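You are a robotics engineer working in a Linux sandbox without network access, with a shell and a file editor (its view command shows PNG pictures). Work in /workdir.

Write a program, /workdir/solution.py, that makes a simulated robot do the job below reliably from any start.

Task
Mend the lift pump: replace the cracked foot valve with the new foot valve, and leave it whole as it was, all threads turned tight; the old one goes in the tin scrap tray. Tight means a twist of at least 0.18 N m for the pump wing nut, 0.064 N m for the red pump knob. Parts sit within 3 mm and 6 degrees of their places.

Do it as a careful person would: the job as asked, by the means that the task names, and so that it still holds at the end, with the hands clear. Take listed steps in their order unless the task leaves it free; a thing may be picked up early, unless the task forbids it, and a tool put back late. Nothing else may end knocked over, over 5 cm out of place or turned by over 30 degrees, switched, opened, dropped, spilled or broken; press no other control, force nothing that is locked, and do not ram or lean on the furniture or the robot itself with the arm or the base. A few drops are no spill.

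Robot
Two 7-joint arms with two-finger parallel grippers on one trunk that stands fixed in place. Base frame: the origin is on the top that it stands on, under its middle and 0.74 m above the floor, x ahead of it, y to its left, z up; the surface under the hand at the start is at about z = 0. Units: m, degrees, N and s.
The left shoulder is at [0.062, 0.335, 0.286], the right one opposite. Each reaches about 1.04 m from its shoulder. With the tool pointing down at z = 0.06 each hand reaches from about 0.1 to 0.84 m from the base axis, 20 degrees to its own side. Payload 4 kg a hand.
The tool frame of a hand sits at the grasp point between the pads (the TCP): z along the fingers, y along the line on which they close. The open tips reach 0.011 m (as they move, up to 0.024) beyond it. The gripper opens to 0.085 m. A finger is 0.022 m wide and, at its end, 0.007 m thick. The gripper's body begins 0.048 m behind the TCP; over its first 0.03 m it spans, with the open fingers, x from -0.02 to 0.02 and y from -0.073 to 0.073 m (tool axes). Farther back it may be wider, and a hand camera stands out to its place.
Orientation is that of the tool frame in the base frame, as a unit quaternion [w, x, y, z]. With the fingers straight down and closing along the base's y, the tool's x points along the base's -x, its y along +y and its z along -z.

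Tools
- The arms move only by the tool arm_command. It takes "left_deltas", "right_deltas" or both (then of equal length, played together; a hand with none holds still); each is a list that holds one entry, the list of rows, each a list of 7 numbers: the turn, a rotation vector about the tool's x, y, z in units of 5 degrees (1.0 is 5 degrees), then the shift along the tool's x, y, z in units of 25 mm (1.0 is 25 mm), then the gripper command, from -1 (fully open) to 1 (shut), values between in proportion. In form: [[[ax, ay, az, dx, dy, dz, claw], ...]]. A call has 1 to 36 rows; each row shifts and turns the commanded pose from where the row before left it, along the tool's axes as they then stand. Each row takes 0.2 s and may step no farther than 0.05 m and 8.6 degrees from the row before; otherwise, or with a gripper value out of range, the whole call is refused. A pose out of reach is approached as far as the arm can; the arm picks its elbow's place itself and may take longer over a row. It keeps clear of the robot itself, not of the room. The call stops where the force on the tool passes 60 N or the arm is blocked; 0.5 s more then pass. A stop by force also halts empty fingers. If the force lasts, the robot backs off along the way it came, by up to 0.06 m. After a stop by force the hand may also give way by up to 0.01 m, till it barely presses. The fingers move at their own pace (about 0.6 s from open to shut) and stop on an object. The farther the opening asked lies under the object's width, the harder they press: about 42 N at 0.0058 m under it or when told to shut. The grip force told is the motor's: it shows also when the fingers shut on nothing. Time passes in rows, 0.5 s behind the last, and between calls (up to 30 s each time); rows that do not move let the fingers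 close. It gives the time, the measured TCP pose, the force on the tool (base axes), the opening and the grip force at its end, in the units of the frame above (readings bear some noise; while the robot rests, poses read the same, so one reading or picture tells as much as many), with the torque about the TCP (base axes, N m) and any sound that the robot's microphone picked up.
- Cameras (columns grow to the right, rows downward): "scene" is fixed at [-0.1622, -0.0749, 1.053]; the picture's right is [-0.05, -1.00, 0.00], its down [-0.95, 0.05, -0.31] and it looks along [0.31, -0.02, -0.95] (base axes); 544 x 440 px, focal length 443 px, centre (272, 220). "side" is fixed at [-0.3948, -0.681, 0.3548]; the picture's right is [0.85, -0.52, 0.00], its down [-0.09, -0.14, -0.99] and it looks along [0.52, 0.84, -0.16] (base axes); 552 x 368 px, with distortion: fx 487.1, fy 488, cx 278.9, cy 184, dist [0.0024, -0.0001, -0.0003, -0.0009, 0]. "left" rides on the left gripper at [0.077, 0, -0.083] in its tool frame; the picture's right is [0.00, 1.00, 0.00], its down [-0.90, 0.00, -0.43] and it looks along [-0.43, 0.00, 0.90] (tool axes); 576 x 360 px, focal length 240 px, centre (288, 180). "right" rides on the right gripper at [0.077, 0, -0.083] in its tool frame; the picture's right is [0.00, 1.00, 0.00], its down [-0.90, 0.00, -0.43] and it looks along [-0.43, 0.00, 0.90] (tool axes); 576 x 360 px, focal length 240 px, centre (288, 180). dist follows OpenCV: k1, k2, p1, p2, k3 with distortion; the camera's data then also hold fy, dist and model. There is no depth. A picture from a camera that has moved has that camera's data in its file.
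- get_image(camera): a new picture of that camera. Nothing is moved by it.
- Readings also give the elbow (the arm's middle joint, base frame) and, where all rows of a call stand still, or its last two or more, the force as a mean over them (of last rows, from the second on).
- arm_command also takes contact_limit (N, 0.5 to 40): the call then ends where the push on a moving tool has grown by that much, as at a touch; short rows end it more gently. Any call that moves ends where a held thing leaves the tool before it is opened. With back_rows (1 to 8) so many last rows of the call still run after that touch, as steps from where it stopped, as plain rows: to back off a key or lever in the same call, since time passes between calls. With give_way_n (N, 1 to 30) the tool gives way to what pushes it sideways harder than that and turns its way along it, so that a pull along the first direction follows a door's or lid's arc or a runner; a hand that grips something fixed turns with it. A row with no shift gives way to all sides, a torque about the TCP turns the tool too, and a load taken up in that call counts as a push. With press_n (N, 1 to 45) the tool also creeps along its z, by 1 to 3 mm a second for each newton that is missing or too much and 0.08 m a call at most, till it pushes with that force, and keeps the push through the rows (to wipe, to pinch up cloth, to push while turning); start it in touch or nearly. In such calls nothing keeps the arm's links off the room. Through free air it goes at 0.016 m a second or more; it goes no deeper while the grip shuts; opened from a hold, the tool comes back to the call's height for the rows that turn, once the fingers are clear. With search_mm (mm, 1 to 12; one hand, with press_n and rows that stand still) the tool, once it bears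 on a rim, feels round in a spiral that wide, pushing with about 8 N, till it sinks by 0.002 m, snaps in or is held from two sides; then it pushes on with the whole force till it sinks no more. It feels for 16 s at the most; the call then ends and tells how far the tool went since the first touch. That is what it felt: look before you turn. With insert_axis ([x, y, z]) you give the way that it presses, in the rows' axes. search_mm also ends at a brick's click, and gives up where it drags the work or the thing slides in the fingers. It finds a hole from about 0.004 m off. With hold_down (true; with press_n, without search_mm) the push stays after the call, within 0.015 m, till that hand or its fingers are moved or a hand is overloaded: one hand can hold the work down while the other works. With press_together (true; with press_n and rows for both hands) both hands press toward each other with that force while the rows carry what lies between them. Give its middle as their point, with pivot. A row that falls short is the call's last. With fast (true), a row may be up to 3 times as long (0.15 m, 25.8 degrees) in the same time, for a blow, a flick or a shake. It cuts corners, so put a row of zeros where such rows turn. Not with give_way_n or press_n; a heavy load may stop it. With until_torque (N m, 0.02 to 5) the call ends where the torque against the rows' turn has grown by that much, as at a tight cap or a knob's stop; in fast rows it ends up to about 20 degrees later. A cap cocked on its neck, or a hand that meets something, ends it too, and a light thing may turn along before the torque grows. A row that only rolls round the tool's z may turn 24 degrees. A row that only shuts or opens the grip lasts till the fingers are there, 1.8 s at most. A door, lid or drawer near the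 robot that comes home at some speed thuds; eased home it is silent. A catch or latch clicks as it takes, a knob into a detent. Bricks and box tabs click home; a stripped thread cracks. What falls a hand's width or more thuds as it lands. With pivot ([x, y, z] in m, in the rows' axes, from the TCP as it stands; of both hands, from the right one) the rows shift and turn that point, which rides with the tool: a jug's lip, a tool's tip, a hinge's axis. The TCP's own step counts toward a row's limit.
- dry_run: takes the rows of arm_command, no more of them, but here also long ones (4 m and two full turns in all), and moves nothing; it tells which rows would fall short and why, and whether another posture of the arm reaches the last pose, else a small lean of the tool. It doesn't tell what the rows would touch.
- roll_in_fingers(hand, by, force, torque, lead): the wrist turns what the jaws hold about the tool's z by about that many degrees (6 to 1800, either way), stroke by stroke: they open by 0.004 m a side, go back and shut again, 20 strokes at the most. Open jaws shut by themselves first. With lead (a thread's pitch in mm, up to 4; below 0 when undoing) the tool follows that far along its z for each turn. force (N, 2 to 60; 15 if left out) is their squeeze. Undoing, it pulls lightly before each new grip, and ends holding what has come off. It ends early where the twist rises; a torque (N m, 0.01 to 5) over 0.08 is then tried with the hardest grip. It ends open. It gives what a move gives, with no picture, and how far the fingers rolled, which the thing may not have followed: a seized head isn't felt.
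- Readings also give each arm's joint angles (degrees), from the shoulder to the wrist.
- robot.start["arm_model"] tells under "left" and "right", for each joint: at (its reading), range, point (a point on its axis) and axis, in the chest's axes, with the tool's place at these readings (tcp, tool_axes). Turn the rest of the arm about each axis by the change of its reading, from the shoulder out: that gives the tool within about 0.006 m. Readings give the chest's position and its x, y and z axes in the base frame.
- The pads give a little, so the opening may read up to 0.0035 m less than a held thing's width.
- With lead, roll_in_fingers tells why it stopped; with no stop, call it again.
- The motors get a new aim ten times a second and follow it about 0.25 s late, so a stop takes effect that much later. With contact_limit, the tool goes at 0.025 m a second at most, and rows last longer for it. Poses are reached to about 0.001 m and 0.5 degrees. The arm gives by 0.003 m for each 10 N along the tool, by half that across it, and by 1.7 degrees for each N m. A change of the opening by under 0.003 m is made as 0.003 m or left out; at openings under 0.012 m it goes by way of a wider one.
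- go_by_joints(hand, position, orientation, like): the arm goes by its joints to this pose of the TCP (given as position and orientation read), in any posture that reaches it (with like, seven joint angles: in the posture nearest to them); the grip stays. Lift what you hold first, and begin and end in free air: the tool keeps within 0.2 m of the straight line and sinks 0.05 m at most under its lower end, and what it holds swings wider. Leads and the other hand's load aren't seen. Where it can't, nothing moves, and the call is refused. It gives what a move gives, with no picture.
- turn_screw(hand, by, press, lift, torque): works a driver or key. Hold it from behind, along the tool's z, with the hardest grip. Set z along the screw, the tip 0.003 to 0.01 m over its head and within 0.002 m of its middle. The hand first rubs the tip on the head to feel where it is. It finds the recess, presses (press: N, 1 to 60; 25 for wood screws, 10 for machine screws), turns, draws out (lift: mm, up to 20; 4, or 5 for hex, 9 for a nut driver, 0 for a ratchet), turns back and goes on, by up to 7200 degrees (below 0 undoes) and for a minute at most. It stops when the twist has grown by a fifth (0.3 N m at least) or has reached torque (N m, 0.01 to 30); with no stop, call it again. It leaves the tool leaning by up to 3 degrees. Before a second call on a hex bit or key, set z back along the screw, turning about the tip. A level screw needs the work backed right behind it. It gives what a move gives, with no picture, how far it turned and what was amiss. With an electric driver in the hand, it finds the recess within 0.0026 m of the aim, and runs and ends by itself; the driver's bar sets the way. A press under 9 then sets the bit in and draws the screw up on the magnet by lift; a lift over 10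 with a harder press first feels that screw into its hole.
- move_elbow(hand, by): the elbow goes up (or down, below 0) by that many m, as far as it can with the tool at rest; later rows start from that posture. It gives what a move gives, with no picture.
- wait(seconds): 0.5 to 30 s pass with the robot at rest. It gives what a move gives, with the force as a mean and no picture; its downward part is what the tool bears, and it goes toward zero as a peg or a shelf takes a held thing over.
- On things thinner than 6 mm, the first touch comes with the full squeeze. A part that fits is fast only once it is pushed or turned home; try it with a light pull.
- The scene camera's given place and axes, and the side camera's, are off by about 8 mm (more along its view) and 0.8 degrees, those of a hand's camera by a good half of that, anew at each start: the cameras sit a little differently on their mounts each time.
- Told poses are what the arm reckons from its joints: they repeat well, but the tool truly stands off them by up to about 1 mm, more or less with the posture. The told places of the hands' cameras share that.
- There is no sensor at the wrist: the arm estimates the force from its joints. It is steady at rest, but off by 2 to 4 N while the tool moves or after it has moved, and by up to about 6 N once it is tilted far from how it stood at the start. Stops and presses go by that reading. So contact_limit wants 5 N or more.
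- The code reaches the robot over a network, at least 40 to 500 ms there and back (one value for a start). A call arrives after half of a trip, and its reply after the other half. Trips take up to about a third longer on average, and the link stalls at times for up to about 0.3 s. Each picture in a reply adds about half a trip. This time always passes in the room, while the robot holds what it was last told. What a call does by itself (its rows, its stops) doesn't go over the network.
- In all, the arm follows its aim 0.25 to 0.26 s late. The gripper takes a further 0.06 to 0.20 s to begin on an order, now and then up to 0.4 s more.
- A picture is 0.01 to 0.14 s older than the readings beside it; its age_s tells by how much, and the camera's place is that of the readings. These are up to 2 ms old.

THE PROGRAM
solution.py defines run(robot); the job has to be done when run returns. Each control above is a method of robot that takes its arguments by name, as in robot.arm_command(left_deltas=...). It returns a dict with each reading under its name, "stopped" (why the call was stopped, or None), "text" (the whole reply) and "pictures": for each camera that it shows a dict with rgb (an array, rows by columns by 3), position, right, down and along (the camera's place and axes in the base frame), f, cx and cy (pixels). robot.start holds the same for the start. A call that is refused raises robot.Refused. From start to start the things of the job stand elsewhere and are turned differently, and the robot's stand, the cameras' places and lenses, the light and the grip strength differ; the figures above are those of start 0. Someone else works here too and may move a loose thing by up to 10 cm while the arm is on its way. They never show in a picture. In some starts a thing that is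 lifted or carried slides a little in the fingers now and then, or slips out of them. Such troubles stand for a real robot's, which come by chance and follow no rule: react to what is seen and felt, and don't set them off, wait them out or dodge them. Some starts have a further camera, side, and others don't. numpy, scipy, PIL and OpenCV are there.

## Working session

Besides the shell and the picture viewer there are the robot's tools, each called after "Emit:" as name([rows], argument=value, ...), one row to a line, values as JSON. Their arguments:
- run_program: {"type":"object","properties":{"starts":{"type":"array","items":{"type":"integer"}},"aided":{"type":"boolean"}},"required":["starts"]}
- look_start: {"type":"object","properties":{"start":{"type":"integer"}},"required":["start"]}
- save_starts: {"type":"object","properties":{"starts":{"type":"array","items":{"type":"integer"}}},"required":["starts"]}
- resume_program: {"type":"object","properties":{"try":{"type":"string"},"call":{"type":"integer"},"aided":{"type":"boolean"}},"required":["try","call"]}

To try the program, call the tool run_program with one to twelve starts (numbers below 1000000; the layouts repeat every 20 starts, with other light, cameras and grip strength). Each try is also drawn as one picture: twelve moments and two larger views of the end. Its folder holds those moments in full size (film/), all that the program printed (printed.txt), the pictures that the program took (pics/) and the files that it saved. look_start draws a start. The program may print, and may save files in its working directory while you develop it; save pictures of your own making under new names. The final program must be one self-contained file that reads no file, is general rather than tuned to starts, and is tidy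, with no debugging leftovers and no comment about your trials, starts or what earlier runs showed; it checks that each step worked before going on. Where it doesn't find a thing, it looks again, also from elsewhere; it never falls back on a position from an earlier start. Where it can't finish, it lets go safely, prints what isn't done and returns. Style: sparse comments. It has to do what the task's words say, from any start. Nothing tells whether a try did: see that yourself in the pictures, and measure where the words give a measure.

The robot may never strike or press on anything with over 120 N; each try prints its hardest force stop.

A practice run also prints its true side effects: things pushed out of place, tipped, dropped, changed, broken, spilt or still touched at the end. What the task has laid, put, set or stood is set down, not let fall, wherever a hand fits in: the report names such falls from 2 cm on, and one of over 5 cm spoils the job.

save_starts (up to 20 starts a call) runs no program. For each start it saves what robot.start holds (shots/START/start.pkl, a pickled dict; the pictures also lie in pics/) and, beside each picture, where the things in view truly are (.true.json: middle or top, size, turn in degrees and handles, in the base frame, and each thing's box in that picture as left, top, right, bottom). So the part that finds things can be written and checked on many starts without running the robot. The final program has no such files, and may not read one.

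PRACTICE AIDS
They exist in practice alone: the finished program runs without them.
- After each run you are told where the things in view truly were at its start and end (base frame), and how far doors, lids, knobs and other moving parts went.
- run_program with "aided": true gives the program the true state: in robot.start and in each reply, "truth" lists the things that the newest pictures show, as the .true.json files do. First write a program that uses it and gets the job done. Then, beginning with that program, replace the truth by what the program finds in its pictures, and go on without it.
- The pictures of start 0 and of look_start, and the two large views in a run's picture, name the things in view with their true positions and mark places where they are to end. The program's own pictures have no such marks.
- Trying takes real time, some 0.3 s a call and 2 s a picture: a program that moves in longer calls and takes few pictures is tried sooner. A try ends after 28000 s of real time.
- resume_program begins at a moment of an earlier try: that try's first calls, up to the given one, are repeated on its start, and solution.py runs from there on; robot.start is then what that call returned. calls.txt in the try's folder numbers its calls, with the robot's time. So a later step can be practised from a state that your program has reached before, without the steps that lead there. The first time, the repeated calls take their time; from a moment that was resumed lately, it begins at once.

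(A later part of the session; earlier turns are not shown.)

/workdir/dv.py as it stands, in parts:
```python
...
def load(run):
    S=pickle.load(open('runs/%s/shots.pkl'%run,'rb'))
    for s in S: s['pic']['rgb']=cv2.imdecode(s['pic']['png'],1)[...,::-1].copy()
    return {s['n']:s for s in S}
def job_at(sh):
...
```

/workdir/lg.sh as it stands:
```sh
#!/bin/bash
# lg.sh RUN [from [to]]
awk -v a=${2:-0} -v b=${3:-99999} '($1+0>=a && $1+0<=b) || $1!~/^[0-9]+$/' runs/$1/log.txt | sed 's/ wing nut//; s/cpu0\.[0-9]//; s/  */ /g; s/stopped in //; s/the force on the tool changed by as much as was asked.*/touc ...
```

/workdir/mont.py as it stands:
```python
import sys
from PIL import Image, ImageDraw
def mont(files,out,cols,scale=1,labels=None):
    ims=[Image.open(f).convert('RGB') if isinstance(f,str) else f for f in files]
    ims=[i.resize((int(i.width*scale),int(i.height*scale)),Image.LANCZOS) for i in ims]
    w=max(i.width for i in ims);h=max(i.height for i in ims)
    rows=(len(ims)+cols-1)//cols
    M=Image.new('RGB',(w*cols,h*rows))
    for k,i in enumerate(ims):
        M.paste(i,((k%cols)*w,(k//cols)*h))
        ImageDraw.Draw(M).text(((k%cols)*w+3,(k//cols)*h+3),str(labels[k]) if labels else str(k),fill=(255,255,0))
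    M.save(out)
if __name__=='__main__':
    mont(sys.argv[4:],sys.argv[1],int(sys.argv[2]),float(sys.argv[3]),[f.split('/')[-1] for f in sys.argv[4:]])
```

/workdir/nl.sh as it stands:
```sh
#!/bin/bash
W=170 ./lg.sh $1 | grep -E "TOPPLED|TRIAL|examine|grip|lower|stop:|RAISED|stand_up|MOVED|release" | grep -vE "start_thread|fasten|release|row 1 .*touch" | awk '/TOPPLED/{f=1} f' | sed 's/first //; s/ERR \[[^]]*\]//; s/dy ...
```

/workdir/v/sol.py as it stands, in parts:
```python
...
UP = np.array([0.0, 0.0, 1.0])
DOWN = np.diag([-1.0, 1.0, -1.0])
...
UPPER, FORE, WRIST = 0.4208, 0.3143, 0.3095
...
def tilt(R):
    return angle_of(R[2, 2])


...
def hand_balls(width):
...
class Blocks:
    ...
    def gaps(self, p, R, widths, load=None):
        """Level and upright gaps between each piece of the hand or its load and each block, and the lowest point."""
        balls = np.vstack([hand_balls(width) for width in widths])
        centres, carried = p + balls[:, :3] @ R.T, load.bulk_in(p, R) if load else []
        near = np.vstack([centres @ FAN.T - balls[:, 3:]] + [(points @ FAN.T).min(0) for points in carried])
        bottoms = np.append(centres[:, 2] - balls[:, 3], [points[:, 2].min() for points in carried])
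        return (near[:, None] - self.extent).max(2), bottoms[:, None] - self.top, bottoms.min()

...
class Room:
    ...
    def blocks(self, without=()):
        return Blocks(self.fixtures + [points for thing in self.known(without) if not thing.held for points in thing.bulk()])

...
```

```bash
cd /workdir && export OMP_NUM_THREADS=1 OPENBLAS_NUM_THREADS=1 && ls runs/055_start13 runs/055_start2 && cat > t56.py <<'E'
from dv import *
import sys
np.set_printoptions(precision=3,suppress=True)
for run in sys.argv[1:]:
    try: S=load(run)
    except FileNotFoundError: print('no shots',run); continue
    for n,s in S.items():
        if s['tag'].startswith('check_grip'):
            job,v=job_at(s); arm=job.active
            if tilt(arm.R@DOWN)<50: continue
            p=arm.p-UP*.05; B=job.room.blocks(); level,above,low=B.gaps(p,arm.R,[arm.gap]); G=np.maximum(level,above)
            out=[]
            for i in np.argsort(G.min(1))[:3]:
                j=G[i].argmin(); out.append('ball %s f%.0f top%.3f'%(hand_balls(arm.gap)[i][:3],G[i,j]*1000,B.top[j]))
            pl=next((o for o in s['truth'] if 'plunger' in o['name']),{})
            print(run,n,arm.side[0],arm.p,'wrist',p-WRIST*arm.R[:,2],'j',np.round(arm.joints).astype(int),'|',' ; '.join(out),pl.get('yaw'))
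E
python3 t56.py 055_start13 055_start2 055_start3 055_start10; for r in 3 10; do echo "=== $r"; ./nl.sh 055_start$r | grep -vE "examine 1|grip .* t0 .true"; done
```

```text
runs/055_start13:
calls.txt
film
film.png
log.txt
pics
printed.txt
shots.pkl
snaps.pkl
solution.py

runs/055_start2:
calls.txt
film
film.png
log.txt
pics
printed.txt
shots.pkl
snaps.pkl
solution.py
055_start13 70 r [ 0.33  -0.248  0.073] wrist [0.328 0.033 0.152] j [  63   60   14  105   26   74 -160] | ball [ 0.    -0.05  -0.065] f11 top0.033 ; ball [ 0.    0.   -0.17] f18 top0.033 ; ball [ 0.    0.   -0.11] f31 top0.033 -90.0
055_start13 132 r [ 0.33  -0.248  0.072] wrist [0.329 0.033 0.153] j [  64   60   16  105   25   73 -159] | ball [ 0.    -0.05  -0.065] f11 top0.033 ; ball [ 0.    0.   -0.17] f18 top0.033 ; ball [ 0.    0.   -0.11] f31 top0.033 -90.0
055_start13 220 r [ 0.329 -0.248  0.072] wrist [0.329 0.032 0.153] j [  62   59   13  105   26   74 -161] | ball [ 0.    -0.05  -0.065] f11 top0.033 ; ball [ 0.    0.   -0.17] f18 top0.033 ; ball [ 0.    0.   -0.11] f31 top0.033 -90.0
055_start13 325 r [ 0.33  -0.245  0.072] wrist [0.329 0.036 0.153] j [  62   59   13  104   26   74 -161] | ball [ 0.    -0.05  -0.065] f10 top0.033 ; ball [ 0.    0.   -0.17] f18 top0.033 ; ball [ 0.    0.   -0.11] f30 top0.033 -90.0
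055_start13 385 r [ 0.33  -0.244  0.073] wrist [0.329 0.036 0.154] j [  63   60   14  104   25   74 -159] | ball [ 0.    -0.05  -0.065] f9 top0.033 ; ball [ 0.    0.   -0.17] f17 top0.033 ; ball [ 0.    0.   -0.11] f29 top0.033 -90.0
055_start13 416 r [ 0.33  -0.248  0.072] wrist [0.33  0.033 0.152] j [  73   63   30  105   15   69 -147] | ball [ 0.    -0.05  -0.065] f10 top0.033 ; ball [ 0.    0.   -0.17] f17 top0.033 ; ball [ 0.    0.   -0.11] f30 top0.033 -90.0
055_start13 478 r [ 0.33  -0.248  0.073] wrist [0.331 0.033 0.154] j [  62   59   13  104   26   74 -161] | ball [ 0.    -0.05  -0.065] f10 top0.033 ; ball [ 0.    0.   -0.17] f16 top0.033 ; ball [ 0.    0.   -0.11] f30 top0.033 -90.0
055_start13 589 r [ 0.33  -0.244  0.072] wrist [0.33  0.036 0.153] j [  64   60   15  104   24   74 -159] | ball [ 0.    -0.05  -0.065] f10 top0.033 ; ball [ 0.    0.   -0.17] f17 top0.033 ; ball [ 0.    0.   -0.11] f30 top0.033 -90.0
055_start2 148 r [ 0.357 -0.162  0.073] wrist [0.284 0.109 0.154] j [  72   61   14   96   30   77 -156] | ball [ 0.    0.   -0.31] f4 top0.142 ; ball [ 0.    -0.05  -0.065] f12 top0.033 ; ball [ 0.     0.05  -0.065] f13 top0.015 -90.0
055_start2 248 l [0.367 0.036 0.073] wrist [ 0.226 -0.207  0.153] j [  92   70   37   81   16   78 -133] | ball [ 0.07  -0.025 -0.18 ] f11 top0.142 ; ball [ 0.    -0.05  -0.065] f13 top0.015 ; ball [ 0.    0.   -0.11] f14 top0.015 -90.0
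055_start3 71 l [ 0.415 -0.051  0.072] wrist [ 0.173 -0.191  0.155] j [  87   64   16   87   51   67 -144] | ball [ 0.    -0.038 -0.035] f45 top0.015 ; ball [ 0.    -0.023  0.013] f46 top0.015 ; ball [ 0.    -0.05  -0.065] f49 top0.015 -180.0
055_start3 174 l [ 0.421 -0.047  0.066] wrist [ 0.177 -0.187  0.146] j [  93   67   28   88   42   60 -138] | ball [ 0.    -0.05  -0.065] f44 top0.015 ; ball [ 0.    -0.031 -0.035] f47 top0.015 ; ball [ 0.    -0.011  0.013] f52 top0.015 -180.0
055_start3 207 l [ 0.416 -0.05   0.072] wrist [ 0.173 -0.19   0.153] j [  88   64   17   87   51   67 -144] | ball [ 0.    -0.038 -0.035] f44 top0.015 ; ball [ 0.    -0.023  0.013] f45 top0.015 ; ball [ 0.    -0.05  -0.065] f49 top0.015 -180.0
055_start3 331 l [ 0.416 -0.05   0.072] wrist [ 0.173 -0.19   0.154] j [  87   64   16   87   51   67 -144] | ball [ 0.    -0.038 -0.035] f44 top0.015 ; ball [ 0.    -0.023  0.013] f45 top0.015 ; ball [ 0.    -0.05  -0.065] f48 top0.015 -180.0
055_start3 420 l [ 0.413 -0.052  0.072] wrist [ 0.171 -0.194  0.153] j [  87   64   15   87   52   68 -144] | ball [ 0.    -0.039 -0.035] f46 top0.015 ; ball [ 0.    -0.023  0.013] f46 top0.015 ; ball [ 0.    -0.027 -0.008] f50 top0.015 -180.0
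055_start3 453 l [ 0.412 -0.053  0.072] wrist [ 0.169 -0.193  0.154] j [  87   64   15   87   52   68 -144] | ball [ 0.    -0.039 -0.035] f47 top0.015 ; ball [ 0.    -0.023  0.013] f48 top0.015 ; ball [ 0.    -0.027 -0.008] f52 top0.015 -180.0
055_start3 486 l [ 0.412 -0.052  0.072] wrist [ 0.17  -0.193  0.154] j [  87   64   16   87   51   68 -144] | ball [ 0.    -0.039 -0.035] f46 top0.015 ; ball [ 0.    -0.023  0.013] f47 top0.015 ; ball [ 0.    -0.027 -0.008] f51 top0.015 -180.0
055_start3 519 l [ 0.412 -0.053  0.073] wrist [ 0.17  -0.194  0.154] j [  87   64   15   87   51   68 -144] | ball [ 0.    -0.039 -0.035] f47 top0.015 ; ball [ 0.    -0.023  0.013] f47 top0.015 ; ball [ 0.    -0.027 -0.008] f51 top0.015 -180.0
055_start3 602 r [ 0.405 -0.125  0.073] wrist [0.162 0.016 0.154] j [  82   57   12  122   72   56 -175] | ball [ 0.    0.   -0.31] f37 top0.120 ; ball [0.    0.01  0.013] f50 top0.033 ; ball [ 0.     0.03  -0.035] f57 top0.033 -180.0
055_start10 103 r [ 0.247 -0.034  0.073] wrist [ 0.517 -0.108  0.154] j [ 18  63 -12  92 -29  81 156] | ball [ 0.    0.   -0.31] f2 top0.099 ; ball [-0.037  0.    -0.096] f6 top0.022 ; ball [ 0.     0.017 -0.07 ] f7 top0.022 180.0
055_start10 218 r [ 0.56  -0.044  0.073] wrist [0.486 0.227 0.153] j [  64   87   51   34    4  101 -116] | ball [ 0.    0.   -0.11] f21 top0.024 ; ball [ 0.    0.   -0.17] f23 top0.024 ; ball [ 0.     0.05  -0.065] f31 top0.015 180.0
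055_start10 321 l [ 0.447 -0.033  0.073] wrist [ 0.176 -0.106  0.153] j [  84   59   14  105   75   56 -159] | ball [-0.037  0.    -0.096] f6 top0.022 ; ball [ 0.    0.   -0.11] f7 top0.022 ; ball [ 0.     0.05  -0.065] f13 top0.033 180.0
=== 3
42 96s TOPPLED 0
63 134s grip [471.2 240.7 7.9] y-153 t92 (true y-137 t90) | l g37.2 F[0 2 2] 
71 148s check_grip [423. -46.1 54.3] y96 t27 (true y104 t25) | l g37.2 F[ 4 5 -3] 
73 152s lower 0.0009 [422. -46.3 4.4] y103 t26 (true y104 t25) | l g37.2 F[2 5 0] 
90 177s stand_up [416.8 -51.3 0. ] y-68 t0 (true y113 t0) | l g85.2 F[0 0 0] 
98 192s TRIAL 0 took 91 s
103 202s TOPPLED 1
138 275s grip [448.8 -16.3 11.7] y-115 t116 (true y69 t117) | r g38.0 F[ 0 -1 2] 
142 281s stop: row 6 (right): the held thing left the tool
142 281s stand_up RAISED Retry the slipped out
167 327s grip [440.8 -94.1 12. ] y-91 t66 (true y-90 t180) | l g14.8 F[0 0 2] 
174 336s check_grip [427.5 -45.5 50.2] y-137 t1 (true y-132 t115) | l g14.4 F[ 3 6 -3] 
176 339s lower 0.0146 [425.3 -44.8 14.7] y-148 t1 (true y-132 t115) | l g14.4 F[ 3 5 -1] 
193 363s stand_up [392.9 -62.4 7.6] y-19 t86 (true y-37 t90) | l g85.2 F[0 1 0] 
199 374s grip [392.8 -63.7 7.6] y-21 t86 (true y-37 t90) | l g37.2 F[ 0 -1 -1] 
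207 389s check_grip [423.7 -45.9 53.3] y141 t21 (true y137 t26) | l g37.2 F[ 2 5 -3] 
209 392s lower 0.0022 [423. -46.7 5. ] y139 t21 (true y137 t26) | l g13.6 F[ 3 6 -3] 
226 418s stand_up [410.4 -52.9 0. ] y-137 t0 (true y-136 t0) | l g85.2 F[ 1 0 -1] 
234 430s TRIAL 1 took 223 s
238 438s TOPPLED 2
262 475s TRIAL 2 took 33 s
267 483s TOPPLED 3
292 531s grip [357. 262.2 11.6] y-129 t116 (true y-127 t117) | r g38.0 F[ 1 -2 2] 
297 542s check_grip [449.6 -23.3 38.5] y31 t102 (true y45 t103) | r g38.0 F[ 0 -3 0] 
299 546s lower 0.0 [448.1 -22.1 9.7] y43 t102 (true y45 t103) | r g38.0 F[1 0 0] 
323 593s grip [447.9 -20.1 9. ] y63 t94 (true y45 t90) | l g37.2 F[0 1 1] 
331 604s check_grip [422.1 -46.7 54.1] y138 t29 (true y136 t25) | l g37.2 F[ 2 5 -2] 
333 608s lower 0.0021 [420.9 -46.7 5.9] y139 t29 (true y136 t25) | l g14.4 F[ 3 6 -2] 
350 633s stand_up [403.9 -57.9 0. ] y-148 t0 (true y-148 t0) | l g85.2 F[ 0 0 -2] 
358 645s TRIAL 3 took 158 s
363 656s TOPPLED 4
385 692s grip [401.8 217. 11.3] y156 t113 (true y-25 t117) | l g38.0 F[ 0 -2 1] 
390 701s check_grip [455.7 -19.6 38.4] y6 t99 (true y-180 t102) | l g38.0 F[ 0 0 -2] 
392 705s lower -0.0007 [455.2 -18.5 8.5] y0 t99 (true y-180 t102) | l g38.0 F[ 1 -1 -1] 
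412 739s grip [455.2 -22.4 13.5] y-2 t122 (true y-178 t117) | l g38.0 F[-1 2 -2] 
420 752s check_grip [420.3 -47.7 55.9] y111 t43 (true y-59 t36) | l g38.0 F[ 3 6 -4] 
422 756s lower 0.0026 [420. -47.5 7.7] y117 t43 (true y-59 t36) | l g38.0 F[ 2 6 -3] 
439 780s stand_up [432.7 -40.9 11.5] y99 t115 (true y-80 t117) | l g85.2 F[ 1 1 -1] 
445 795s grip [433.9 -40.3 11.5] y99 t115 (true y-80 t117) | l g38.0 F[-2 -1 1] 
453 806s check_grip [420.5 -48.4 54.1] y117 t36 (true y-60 t38) | l g38.0 F[ 3 7 -4] 
455 809s lower 0.0015 [420.3 -47.9 6. ] y119 t36 (true y-60 t38) | l g38.0 F[ 3 5 -1] 
472 834s stand_up [432.5 -42.6 11.7] y99 t116 (true y-82 t117) | l g85.2 F[ 0 0 -2] 
478 849s grip [433.7 -42.3 11.7] y99 t116 (true y-82 t117) | l g38.0 F[-1 -1 0] 
486 860s check_grip [420.8 -47.8 54.9] y113 t38 (true y-60 t37) | l g38.0 F[ 3 6 -2] 
488 864s lower 0.0017 [420.5 -47.8 6.3] y121 t37 (true y-60 t37) | l g38.0 F[ 2 5 -4] 
505 888s stand_up [430. -41.9 11.2] y106 t113 (true y-74 t117) | l g85.2 F[ 1 0 -1] 
511 904s grip [431.4 -41.9 11.2] y108 t113 (true y-74 t117) | l g38.0 F[-1 0 2] 
519 914s check_grip [421.1 -47.7 54.9] y111 t34 (true y-60 t38) | l g38.0 F[ 3 4 -2] 
521 918s stop: row 1 (left): the held thing left the tool
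521 918s lower RAISED Retry the slipped out
523 922s stand_up RAISED Retry the slipped out
545 956s grip [379. 3.1 7.6] y-16 t86 (true y149 t90) | l g37.2 F[0 0 1] 
549 961s stop: row 9 (left): the held thing left the tool
549 961s stand_up RAISED Retry the slipped out
569 995s stop: row 2 (left): touch
569 995s grip RAISED Retry the fingers missed the first
594 1044s grip [339. 37. 11.7] y-173 t116 (true y-168 t117) | r g17.6 F[-4 -3 6] 
602 1059s check_grip [ 426.5 -126.6 55.7] y71 t45 (true y96 t36) | r g12.0 F[1 0 3] 
604 1063s lower -0.0032 [ 426.9 -126.9 2.6] y71 t45 (true y96 t36) | r g12.0 F[-1 -2 4] 
621 1088s stand_up [ 432.1 -142.2 0. ] y-92 t0 (true y87 t0) | r g85.2 F[0 0 0] 
633 1117s TRIAL 4 took 456 s
637 1124s TOPPLED 5
661 1164s TRIAL 5 took 36 s
666 1171s lower -0.0001 [ 4.554e+02 -2.940e+01 -1.000e-01] y-90 t0 (true y-89 t0) | l g14.8 F[0 1 0] 
=== 10
43 101s TOPPLED 0
66 140s TRIAL 0 took 35 s
71 149s TOPPLED 1
93 190s grip [524.7 -33.9 7.9] y-30 t92 (true y166 t90) | r g37.2 F[ 2 -1 3] 
103 209s check_grip [237.1 -31. 54.6] y-120 t27 (true y60 t25) | r g37.2 F[ 0 -2 -2] 
105 212s lower 0.0015 [238.8 -31.4 4.9] y-123 t27 (true y60 t25) | r g37.2 F[ 2 1 -1] 
122 238s stand_up [241.9 -31.9 0. ] y-126 t0 (true y54 t0) | r g85.1 F[ 1 -1 -1] 
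130 253s TRIAL 1 took 99 s
135 261s TOPPLED 2
158 300s TRIAL 2 took 34 s
163 309s TOPPLED 3
184 342s grip [352.9 -50. 12.8] y-123 t121 (true y-124 t117) | r g38.0 F[ 2 -1 1] 
189 349s check_grip [407.2 -37.4 40.8] y134 t107 (true y133 t102) | r g38.0 F[ 1 0 -1] 
191 353s lower -0.0001 [407.5 -37.3 10.4] y134 t107 (true y133 t102) | r g38.0 F[ 2 1 -1] 
211 389s grip [408.4 -35. 13. ] y132 t121 (true y132 t117) | r g38.0 F[1 1 2] 
218 399s check_grip [562.7 -55.1 56.6] y12 t42 (true y16 t38) | r g38.0 F[ 4 -2 -2] 
220 403s lower 0.0032 [562. -53.6 8.3] y17 t42 (true y16 t38) | r g38.0 F[ 0 -3 0] 
236 426s stand_up [561.1 -52.3 0. ] y-152 t0 (true y27 t0) | r g85.1 F[ 0 -1 -2] 
244 441s TRIAL 3 took 128 s
249 451s TOPPLED 4
285 524s grip [500.8 16.6 12.3] y-44 t120 (true y135 t117) | l g38.0 F[-2 1 7] 
290 528s check_grip [419.1 -20.7 40.4] y-38 t106 (true y149 t102) | l g38.0 F[0 1 1] 
292 532s lower 0.0002 [419.1 -21.5 10.6] y-30 t106 (true y149 t102) | l g38.0 F[-1 2 3] 
313 570s grip [419.4 -18.6 8. ] y-13 t92 (true y150 t90) | l g37.2 F[-2 -1 5] 
321 585s check_grip [456.3 -30.8 54. ] y123 t27 (true y-61 t25) | l g37.2 F[-2 1 1] 
323 589s lower -0.0002 [455.3 -30.9 3.4] y122 t27 (true y-61 t25) | l g37.2 F[-1 1 3] 
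340 614s stand_up [453. -30.3 0. ] y-58 t0 (true y-59 t0) | l g85.1 F[-2 -1 2] 
347 635s examine 0.0 [453. -30.3 0. ] y-58 t0 (true y-60 t0) | r g33.8 F[-1 1 -1] 
368 668s TRIAL 4 took 213 s
372 675s TOPPLED 5
395 714s TRIAL 5 took 34 s
400 720s lower -0.0009 [414.4 -29.6 -0.9] y-150 t0 (true y-150 t0) | r g14.8 F[ 1 -2 0] 
```

```bash
cd /workdir && ls && ls old && wc -l src/*.py && cat build.py
```

```text
base.py
build.py
col.py
dbg.py
dims.pkl
dims.py
dv.py
e1.py
e2.py
e3.py
e4.py
e5.py
ed.py
ev.py
ev2.py
fv.py
geo.py
hook_drop.py
hook_nut.py
hook_phase.py
hook_probe.py
hook_shoot.py
hook_tight.py
hook_topple.py
hook_tray.py
hook_x.py
knob.py
knob2.py
lay.py
lay2.py
lg.sh
lib0.py
mock.py
mock_prev.py
mockdev.py
mont.py
nl.sh
old
pics
post.py
runs
seq.py
sh.py
shotlib.py
shots
solution.py
src
start0
summ.py
t1.py
t10.py
t11.py
t12.py
t13.py
t14.py
t15.py
t16.py
t17.py
t18.py
t19.py
t2.py
t20.py
t21.py
t22.py
t23.py
t24.py
t25.py
t26.py
t27.py
t28.py
t29.py
t3.py
t30.py
t31.py
t32.py
t33.py
t34.py
t35.py
t36.py
t37.py
t38.py
t39.py
t4.py
t40.py
t41.py
t42.py
t43.py
t44.py
t45.py
t46.py
t47.py
t48.py
t49.py
t5.py
t50.py
t51.py
t52.py
t53.py
t54.py
t55.py
t56.py
t6.py
t7.py
t8.py
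t9.py
v
vis.py
final_036.py
final_041.py
final_044.py
final_046.py
mock_aided.py
src_031
src_032
src_034
src_035
src_036
src_041
src_042
src_044
src_046
src_049
src_050
src_aided
src_v1
src_wip1
  215 src/a_base.py
  292 src/b_parts.py
  264 src/c_eyes.py
  119 src/d_room.py
  655 src/e_job.py
  170 src/z_dev.py
 1715 total
"""build.py [final | dev [hookfile] | resume RUN STEP [hookfile]]"""
import sys, pickle, base64
a=sys.argv[1:] or ['final']
src=''.join(open('src/%s.py'%n).read() for n in('a_base','b_parts','c_eyes','d_room','e_job'))
if a[0]!='final':
    for line,call in(("            push, way = -ahead @ arm.force, ahead @ (arm.p - start)\n","            self.felt(nut, push, way, wing)\n"),("            push = heading(nut.yaw + by - 90) @ arm.force\n","            log('   spin %.0f push %.1f' % (by - seat, push))\n")):
        assert line in src; src=src.replace(line,line+call)
    src+=open('src/z_dev.py').read()
    rest=a[1:]
    if a[0]=='resume':
        k=int(a[2].split(':')[0]); n,blob=pickle.load(open('runs/%s/snaps.pkl'%a[1],'rb'))[k]; rest=a[3:]
        if ':' in a[2]: n=int(a[2].split(':')[1]); blob=next(q['state'] for q in pickle.load(open('runs/%s/shots.pkl'%a[1],'rb')) if q['n']==n)
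        st={s+key:v for s in('left','right') for key,v in(('_orientation',[1,0,0,0]),('_position',[0,0,0]),('_wrist_force',[0,0,0]),('_finger_gap',0),('_joint angles',[0]*7),('_elbow',[0,0,0]))}; st['stopped']=None
        src+='\nSNAP = %r\n'%((k,n,base64.b64encode(blob),st),); print('resume at call',n)
    for f in rest: src+='\n'+open(f).read()
open('solution.py','w').write(src); compile(src,'solution.py','exec')
```

```bash
cd /workdir && cat src/a_base.py src/b_parts.py
```

```text
"""Mends the lift pump: strips it, swaps the foot valve, and builds it up again with its wing nuts tight."""
import copy
import re
from itertools import chain, islice, product

import cv2
import numpy as np
from scipy.spatial.transform import Rotation

UP = np.array([0.0, 0.0, 1.0])
DOWN = np.diag([-1.0, 1.0, -1.0])
OPEN, TIP = 0.085, 0.024
UPPER, FORE, WRIST = 0.4208, 0.3143, 0.3095
NEAR, FAR = 0.25, 0.718
SHORT = 'the arm falls short'


class Failed(Exception):
    """A step that cannot be done."""


class Retry(Failed):
    """A step that went wrong and can be begun again."""


def turn(vector):
    return Rotation.from_rotvec(np.radians(vector)).as_matrix()


def turn_of(R):
    return np.degrees(Rotation.from_matrix(R).as_rotvec())


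def spun(yaw):
    return turn(UP * yaw)


def upright(yaw, lean=0.0):
    return spun(yaw) @ DOWN @ turn([0, lean, 0])


def heading(deg):
    return np.array([np.cos(np.radians(deg)), np.sin(np.radians(deg)), 0.0])


def bearing(v):
    return float(np.degrees(np.arctan2(v[1], v[0])))


def wrap(deg, span=360.0):
    return (deg + span / 2) % span - span / 2


def at(p, z):
    return np.array([p[0], p[1], z])


def apart(a, b):
    return float(np.hypot(a[0] - b[0], a[1] - b[1]))


def angle_of(cosine):
    return float(np.degrees(np.arccos(np.clip(cosine, -1, 1))))


def tilt(R):
    return angle_of(R[2, 2])


def yaw_lean(R):
    """Splits an orientation into a turn about the vertical and a following lean."""
    axis = np.cross(UP, R[:, 2])
    lean = axis / max(np.linalg.norm(axis), 1e-9) * tilt(R)
    return bearing((turn(-lean) @ R)[:, 0]), lean


def nearest_on(a, b, p):
    return a + (b - a) * np.clip((p - a) @ (b - a) / max((b - a) @ (b - a), 1e-12), 0, 1)


class Arm:
    """One arm. `aim` is the commanded pose, from which rows are reckoned; `p` and `R` are the measured one."""

    def __init__(self, robot, side):
        self.robot, self.side = robot, side
        self.sign = 1 if side == 'right' else -1
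        self.shoulder = np.array([0.062, -0.335 * self.sign, 0.286])
        self.width, self.load, self.folded, self.calibrated = OPEN, None, False, False
        self.note(robot.start)
        self.aim, self.aim_R, self.free_moves, self.rows_done = self.p, self.R, 0, 0

    def note(self, reply):
        w, x, y, z = reply[self.side + '_orientation']
        self.p, self.R = np.array(reply[self.side + '_position'], float), Rotation.from_quat([x, y, z, w]).as_matrix()
        self.force, self.gap, self.joints, self.elbow = (reply[self.side + key] for key in ('_wrist_force', '_finger_gap', '_joint angles', '_elbow'))
        if self.load:
            self.load.pose = self.load.pose_in(self.p, self.R)
        return reply['stopped']

    @property
    def yaw(self):
        return yaw_lean(self.R @ DOWN)[0]

    def roll(self, p, R):
        """The last joint's angle at this pose, with the elbow straight up."""
        return wrap(180 + self.sign * (yaw_lean(R @ DOWN)[0] - bearing(p - self.shoulder)))

    def posture(self, p, R):
        """The joint angles for this pose with the elbow straight up."""
        wrist = p - WRIST * R[:, 2] - self.shoulder
        far, out = np.linalg.norm(wrist), heading(bearing(wrist))
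        upper = angle_of(wrist[2] / far) - angle_of((UPPER**2 + far**2 - FORE**2) / (2 * UPPER * far))
        elbow = 180 - angle_of((UPPER**2 + FORE**2 - far**2) / (2 * UPPER * FORE))
        axis = np.cross(UP, out)
        forearm = turn(axis * (upper + elbow)) @ UP
        bend = np.copysign(angle_of(forearm @ R[:, 2]), np.cross(forearm, R[:, 2]) @ axis)
        return [self.sign * bearing(out), upper, 0, elbow, 0, bend, self.roll(p, R)]

    def within_reach(self, p, R):
        """The nearest place at this height, on the line from the shoulder, that the arm gets to."""
        wrist = p - WRIST * R[:, 2] - self.shoulder
        level = np.hypot(*wrist[:2])
        return p + heading(bearing(wrist)) * (np.clip(level, NEAR, np.sqrt(max(FAR**2 - wrist[2]**2, NEAR**2))) - level)

    def reaches(self, p, R):
        return apart(self.within_reach(p, R), p) < 1e-6 and abs(self.posture(p, R)[5]) < 113 and abs(self.roll(p, R)) < 160

    def inward(self, p, R):
        """The wrist's bearing towards the other arm. Far below 0, the elbow may meet a wall beside the robot."""
        return self.sign * bearing(p - WRIST * R[:, 2] - self.shoulder)

    def leans_aside(self, p, R):
        """Whether the hand gets into this steep lean clear of the robot, and without its wrist straightening on the way."""
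        return 55 < abs(self.roll(p, R)) < 110 and 20 < self.inward(p, R) < 78 and self.inward(p, DOWN) < 72

    def rows(self, stops, step):
        """Rows through the stops (place, orientation, opening), each with the pose that it aims at."""
        p, R, out = self.aim, self.aim_R, []
        for goal, goal_R, width in stops:
            p0, R0, spin = p, R, turn_of(R.T @ goal_R)
            n = max(1, int(np.ceil(max(np.linalg.norm(goal - p) / step, np.linalg.norm(spin) / 8.3) - 0.01)))
            for k in range(1, n + 1):
                shift = np.round(R.T @ (p0 + (goal - p0) * k / n - p), 4)
                twist = np.round(turn_of(R.T @ R0 @ turn(spin * k / n)), 1)
                p, R = p + R @ shift, R @ turn(twist)
                out.append(([*map(float, twist / 5), *map(float, shift / 0.025), float(1 - 2 * width / OPEN)], p, R, width))
        return out

    def follow(self, stops, step=0.045, rehearse=False, lag=0.012, **options):
        """Moves through the stops; returns why the move was cut short, or None."""
        rows = self.rows(stops, step)
        for first in range(0, len(rows), 36):
            part = rows[first:first + 36]
            deltas = {self.side + '_deltas': [[row[0] for row in part]]}
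            if rehearse and self.side + ' hand would fall short' in self.robot.dry_run(**deltas):
                return SHORT
            why = self.note(self.robot.arm_command(**deltas, **options))
            last = re.search(r'row (\d+)', why or '')
            n = min(int(last.group(1)), len(part)) if last else len(part)
            line = [self.aim] + [row[1] for row in part]
            _, self.aim, self.aim_R, self.width = part[n - 1]
            self.rows_done = first + n
            if why and "on the row's line" in why:
                near = [nearest_on(line[i - 1], line[i], self.p) for i in range(max(1, n - 3), n + 1)]
                self.aim, self.free_moves = min(near, key=lambda q: np.linalg.norm(q - self.p)), 0
            elif why or 'press_n' in options:
                self.aim, self.aim_R, self.free_moves = self.p, self.R, 0
            elif np.linalg.norm(self.p - self.aim) > lag:
                self.aim, self.aim_R, self.free_moves, why = self.p, self.R, 0, SHORT
            self.mind_load(why)
            if why:
                return why
        return None

    def mind_load(self, why):
        if self.load and (self.gap < 0.002 or 'left the tool' in (why or '')):
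            part, self.load = self.load, None
            part.held, part.seen = None, False
            raise Retry('the %s slipped out' % part.name)

    def go(self, p=None, R=None, width=None, **options):
        return self.follow([(self.aim if p is None else p, self.aim_R if R is None else R,
                             self.width if width is None else width)], **options)

    def settle(self):
        """In free air: draws the reckoned aim toward the measured pose, and keeps the elbow up."""
        self.free_moves += 1
        gain = max(1 / self.free_moves, 0.2)
        self.aim, self.aim_R = self.aim + gain * (self.p - self.aim), turn(gain * turn_of(self.R @ self.aim_R.T)) @ self.aim_R
        sag = self.shoulder[2] + UPPER * np.cos(np.radians(self.posture(self.p, self.R)[1])) - self.elbow[2]
        if sag > 0.04:
            self.mind_load(self.note(self.robot.move_elbow(hand=self.side, by=float(sag))))

    def swing(self, p, R):
        x, y, z, w = map(float, Rotation.from_matrix(R).as_quat())
        why = self.note(self.robot.go_by_joints(hand=self.side, position=[*map(float, p)], orientation=[w, x, y, z],
                                                like=[*map(float, self.posture(p, R))]))
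        self.aim, self.aim_R, self.free_moves = (self.p, self.R, 0) if why else (p, R, 4)
        self.mind_load(why)
        if why:
            raise Retry('the arm was stopped: ' + why)

    # The arm folds and unfolds straight ahead of its shoulder, so that the elbow never swings out sideways.
    @property
    def ready(self):
        return at(self.shoulder + [0.33, 0, 0], 0.40), upright(180)

    def fold(self):
        R = upright(180, 65)
        self.swing(at(self.shoulder + [0.14, 0, 0], 0.74) + WRIST * R[:, 2], R)
        self.folded = True

    def unfold(self):
        self.swing(*self.ready)
        self.folded = False


# Sizes of the pump; its frame has x along the studs and the spout towards -y.
STUD, STUD_TOP, SEAT_Z, RIM_Z, COVER_Z, PISTON_Z = 0.056, 0.150, 0.030, 0.037, 0.142, 0.052
PITCH, THREAD = 0.001, 6 * 360
TRAY_FLOOR = 0.004
GREEN, RED, BRASS, BLACK, PLAIN = range(5)


def box(length, width, low, high, x=0.0, y=0.0):
    return np.array([(x + a * length / 2, y + b * width / 2, z) for a in (-1, 1) for b in (-1, 1) for z in (low, high)])


def turned(*rings, x=0.0, y=0.0):
    return np.array([radius * heading(a) + (x, y, z) for radius, z in rings for a in range(0, 360, 18)])


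def tube(radius, *ends):
    ring = turned((radius, 0))[::2]
    return np.vstack([ring[:, order] + end for end in ends for order in ([0, 1, 2], [0, 2, 1], [2, 0, 1])])


def centre_of(points):
    return (points.min(0) + points.max(0)) / 2


class Thing:
    """Convex, coloured shapes in a frame whose origin is the middle of the thing's foot. The first one marks it."""
    rests, turns, doubt, held, missed = [(0, 0)], 12, 0.05, None, ()

    def __init__(self, name, shapes):
        self.name, self.shapes = name, shapes
        self.p, self.R, self.seen = np.zeros(3), np.eye(3), False

    @property
    def pose(self):
        return self.p, self.R

    @pose.setter
    def pose(self, pose):
        self.p, self.R = pose

    @property
    def yaw(self):
        return yaw_lean(self.R)[0]

    @property
    def points(self):
        return np.vstack([points for points, _ in self.shapes])

    @property
    def mark(self):
        return self.p + self.R @ centre_of(self.shapes[0][0])

    @property
    def lowest(self):
        return self.p[2] + (self.points @ self.R[2]).min()

    @property
    def handicap(self):
        """In doubt, a thing stands; less so each time that the fingers have missed it standing."""
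        return self.doubt * (1 - sum(stood for *_, stood in self.missed)) * (tilt(self.R) > 20)

    def placed(self, pose=None):
        p, R = pose or self.pose
        return [(p + points @ R.T, colour) for points, colour in self.shapes]

    def bulk(self):
        return [points for points, _ in self.placed()]

    def posed(self, p, R):
        twin = copy.copy(self)
        twin.pose = p, R
        return twin

    def ways(self):
        """Copies of the thing in each of the ways that it can rest."""
        return [self.posed(self.p, turn([lying, 0, 0]) @ spun(rolled)) for lying, rolled in self.rests]


class Stand(Thing):
    def __init__(self):
        studs = [(turned((radius, low), (radius, high), x=x), PLAIN) for x in (STUD, -STUD)
                 for radius, low, high in ((0.006, SEAT_Z, 0.132), (0.003, 0.132, STUD_TOP))]
        super().__init__('pump', [(box(0.143, 0.071, 0.018, SEAT_Z), GREEN), (box(0.197, 0.118, 0, 0.015), RED), *studs])


class Tray(Thing):
    def __init__(self):
        super().__init__('scrap tray', [])

    def holds(self, part):
        return np.all(np.abs((part.p - self.p) @ self.R) < (0.04, 0.035, 0.03))

    def bulk(self):
        walls = [box(0.1, 0.003, 0, 0.024, y=y) for y in (0.044, -0.044)] + [box(0.003, 0.09, 0, 0.024, x=x) for x in (0.049, -0.049)]
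        return [self.p + points @ self.R.T for points in walls + [box(0.1, 0.09, 0, TRAY_FLOOR)]]


class Leaflet(Thing):
    """The leaning sheet, known by the places of its coloured drawings."""
    turns = 24

    def __init__(self):
        drawings = [(63, 139, -136, -102, GREEN), (49, 59, -148, -90, RED), (143, 153, -148, -90, RED), (59, 143, -99, -90, RED),
                    (59, 143, -148, -140, RED), (144, 162, -41, -24, RED), (49, 153, -164, -163, PLAIN)]
        super().__init__('leaflet', [(self.patch(*edges), colour) for *edges, colour in drawings])

    @staticmethod
    def patch(left, right, low, high):
        return np.array([(u, 0.589 * v, 132.5 + 0.808 * v) for u in (left, right) for v in (low, high)]) / 1000

    def bulk(self):
        strips = [self.patch(-210, 210, v, v + 41) for v in range(-164, 164, 41)]
        return [self.p + np.vstack([points, points * (1, 1, 0)]) @ self.R.T for points in strips]


LEANS = (0, 4, -4, 10, -10, 18, -18, 26, -26, 34, -34)
STEEPEST = 65


class Part(Thing):
    """A loose part whose place on the pump is `home`.

    Standing, it is gripped across `width` with the fingertips at the height `tips`; lying, at its `waist`, or at an end to get it out of a corner.
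    `grips` are the tool's headings on it, with a cost each. `play` tells by how many degrees it is seen to tilt and to turn in the fingers,
    `sway` from what tilt it rights itself, `sure` what match tells it from all else.
    """
    sway, sure = 30, 0.5

    def __init__(self, name, shapes, home):
        super().__init__(name, shapes)
        self.home, self.stood = np.array(home, float), True

    @property
    def stands(self):
        return tilt(self.R) < 8

    @property
    def tall(self):
        return self.tips > 0.05

    @property
    def height(self):
        return self.points[:, 2].max()

    @property
    def middle(self):
        return self.p + self.R[:, 2] * self.height / 2

    @property
    def hover(self):
        """How far above its grip the fingers are clear of it."""
        return max(self.height - self.tips + 0.025, 0.05)

    def handy(self, yaw):
        """Whether a tool with this heading has one of the grips in which the part can be fitted."""
        return any(abs(wrap(yaw - self.yaw - grip)) < 10 for grip, cost in self.grips.items() if not cost)

    def at_home(self, stand):
        return self.posed(stand.p + stand.R @ self.home, stand.R)

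    def stuck(self, stand):
        self.seen = False

    def pose_in(self, p, R):
        offset, rotation = self.held
        return p + R @ offset, R @ rotation

    def bulk_in(self, p, R):
        """Its bulk in a tool at this pose. A tall part that is held aslant may swing down."""
        twin = self.posed(*self.pose_in(p, R))
        return twin.bulk() + [p + TIP * R[:, 2] + turned((0.04, 0), (0.04, 0.011 - self.height))] * (self.tall and tilt(twin.R) > 20)

    def swung(self, pivot, by):
        return self.posed(pivot + turn(by) @ (self.p - pivot), turn(by) @ self.R)

    def tool_for(self, p, R):
        """The tool pose that brings the held part to this pose."""
        offset, rotation = self.held
        return p - R @ rotation.T @ offset, R @ rotation.T

    def lean_needed(self, R):
        """The tool's lean that stands the part up if it is gripped with this orientation."""
        x, _, z = R.T @ self.R[:, 2]
        return (np.degrees(np.arctan2(x, -z)) + 150) % 360 - 150

    def grasps(self):
        """Tool poses that grip the part as it stands or lies, each with a cost. Those like a grip that has missed cost more."""
        return [(p, R, cost + 40 * sum(apart(p, q) < 0.02 and np.linalg.norm(turn_of(R.T @ Q)) < 20 for q, Q, _ in self.missed))
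                for p, R, cost in (self.standing_grasps() if self.stands else self.lying_grasps())]

    def standing_grasps(self):
        for (yaw, cost), lean in product(self.grips.items(), LEANS):
            R = upright(self.yaw + yaw, lean)
            yield self.p + UP * (self.tips + 0.009 * abs(np.sin(np.radians(lean)))) - TIP * R[:, 2], R, cost

    def lying_grasps(self):
        axis, end = self.R[:, 2], min(self.height - self.waist, 0.011)
        places = [(end, 0)] if tilt(self.R) > 140 else [(self.waist, 0)] + [(end, 40), (self.height - end, 40)] * self.tall
        skews = (0, 10, -10) if self.tall else (0, 10, -10, 22, -22, 34, -34, 45, -45)
        floor = RIM_Z if isinstance(self, Valve) and SEAT_Z - 0.005 < self.lowest < RIM_Z else self.lowest
        for (along, cost), side, skew, lean in product(places, (180, 0), skews, (0, 12, -12, 25, -25, 36, -36)):
            R = upright(bearing(axis if tilt(self.R) < 160 else self.R[:, 0]) + side + skew, lean)
            tips = self.p + axis * along + R[:, 2] * self.width / 4
            tips[2] = max(tips[2], floor + 0.0015 + 0.011 * abs(np.sin(np.radians(lean))))
            left = 0 if cost else max(self.lean_needed(R) - STEEPEST, -25 - self.lean_needed(R), 0)
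            yield tips - TIP * R[:, 2], R, cost + left / 2 + max(left - 25, 0) + max(abs(skew) / 2, abs(skew) - 5)


class Nut(Part):
    tips, waist, width, play = 0.003, 0.0145, 0.0147, (0, 8)
    grips = {0: 0, 180: 0, 20: 5, -20: 5, 160: 5, -160: 5, 40: 25, -40: 25, 140: 25, -140: 25}
    rests = [(0, 0), (90, 0), (117, 0)]

    def __init__(self, name, x):
        outline = (7.5, 3.2), (17, 8.6), (19, 16), (17.8, 21.5), (10.3, 21.5), (7.5, 10.7)
        wing = np.array([(r, y, z) for r, z in outline for y in (-1.6, 1.6)]) / 1000
        super().__init__(name, [(turned((0.0076, 0), (0.0076, 0.011)), BRASS), (wing, BRASS), (wing * (-1, 1, 1), BRASS)], (x, 0, COVER_Z))
        self.undone = 0.0  # degrees up its thread; None when it is off

    @property
    def opening(self):
        return 0.034 if self.stands else 0.056

    def lying_grasps(self):
        """On its side it is best pinched by the ends of its wings, which lie so low that the fingertips have to graze the table."""
        flat, slope = 65 < tilt(self.R) < 140, 14 * (tilt(self.R) > 106)
        tips = at(self.p + self.R[:, 2] * (0.011 if slope else 0.014), self.lowest - 0.002 + 0.011 * np.sin(np.radians(slope)))
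        for (side, lean, cost), skew in product(((180, -slope, 0), (0, slope, 30)) * flat, (0, 8, -8)):
            R = upright(bearing(self.R[:, 2]) + side + skew, lean)
            yield tips - TIP * R[:, 2], R, cost + abs(skew)
        for p, R, cost in super().lying_grasps():
            yield p, R, 45 + cost / 5 if flat else cost

    def stuck(self, stand):
        self.seen = apart(self.p, self.at_home(stand).p) < 0.004
        self.undone = THREAD - 70 if self.seen else None


class Valve(Part):
    tips, waist, width, opening, play = 0.008, 0.0175, 0.018, 0.045, (0, 0)
    grips = dict.fromkeys(range(0, 360, 15), 0)
    rests = [(0, 0), (112, 0), (180, 0)]

    def __init__(self, name, colour):
        super().__init__(name, [(turned((0.009, 0), (0.009, 0.022)), colour), (turned((0.0157, 0), (0.0157, 0.0045)), colour)], (0, 0, SEAT_Z))


class Barrel(Part):
    tips, waist, width, play, sway = 0.069, 0.036, 0.049, (4, 1), 15
    grips = {35: 0, 145: 0, -35: 8, -145: 8, 0: 8, 180: 8}
    rests, doubt = [(0, 0), (90, 72), (90, -72), (90, 180), (180, 0)], 0.005

    def __init__(self):
        bend = (0, -0.0485, 0.058)
        super().__init__('barrel', [(turned((0.024, 0), (0.025, 0.09)), BRASS), (tube(0.0072, (0, -0.025, 0.058), bend), BRASS),
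                                    (tube(0.0072, bend, (0, -0.056, 0.043)), BRASS)], (0, 0, SEAT_Z))

    @property
    def opening(self):
        return 0.075 if self.stands else 0.065


class Plunger(Part):
    """The plunger with its knob, and the cover that slides on its rod."""
    tips, waist, width, opening, play, sure = 0.132, 0.146, 0.038, 0.065, (4, 3), 0.35
    grips = {90: 0, 270: 0, 45: 4, 135: 4, 225: 4, 315: 4}
    HANGING, FITTED = 0.049, COVER_Z - PISTON_Z

    def __init__(self):
        super().__init__('plunger', [], (0, 0, PISTON_Z))
        self.slide(self.HANGING)

    def slide(self, top, slant=0):
        cover, boss = (points @ turn([0, slant, 0]).T + UP * top for points in (box(0.136, 0.052, -0.01, 0), turned((0.0125, 0), (0.0125, 0.01))))
        piston = [(turned((0.0195, low), (0.0195, high)), colour) for low, high, colour in ((0, 0.014, RED), (0.014, 0.02, BRASS), (0.02, 0.039, PLAIN))]
        self.shapes = [(cover, GREEN), (boss, BRASS), *piston, (turned((0.005, top + 0.01), (0.005, 0.127)), PLAIN),
                       (turned((0.012, 0.127), (0.019, 0.14), (0.019, 0.151), (0.013, 0.158)), RED)]
        return self

    def at_home(self, stand):
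        return super().at_home(stand).slide(self.FITTED)

    def swung(self, pivot, by):
        twin = super().swung(pivot, by)
        return twin.slide(self.HANGING) if tilt(twin.R) < 75 else twin

    def ways(self):
        """It stands, leans on an end of the cover, or lies with the cover anywhere on the rod."""
        lying = [self.posed(self.p, turn([90, 0, 0])).slide(top) for top in np.linspace(self.HANGING, 0.117, 7)]
        return [self.posed(self.p, turn([0, lean, 0])).slide(self.HANGING) for lean in (0, 43)] + lying
```

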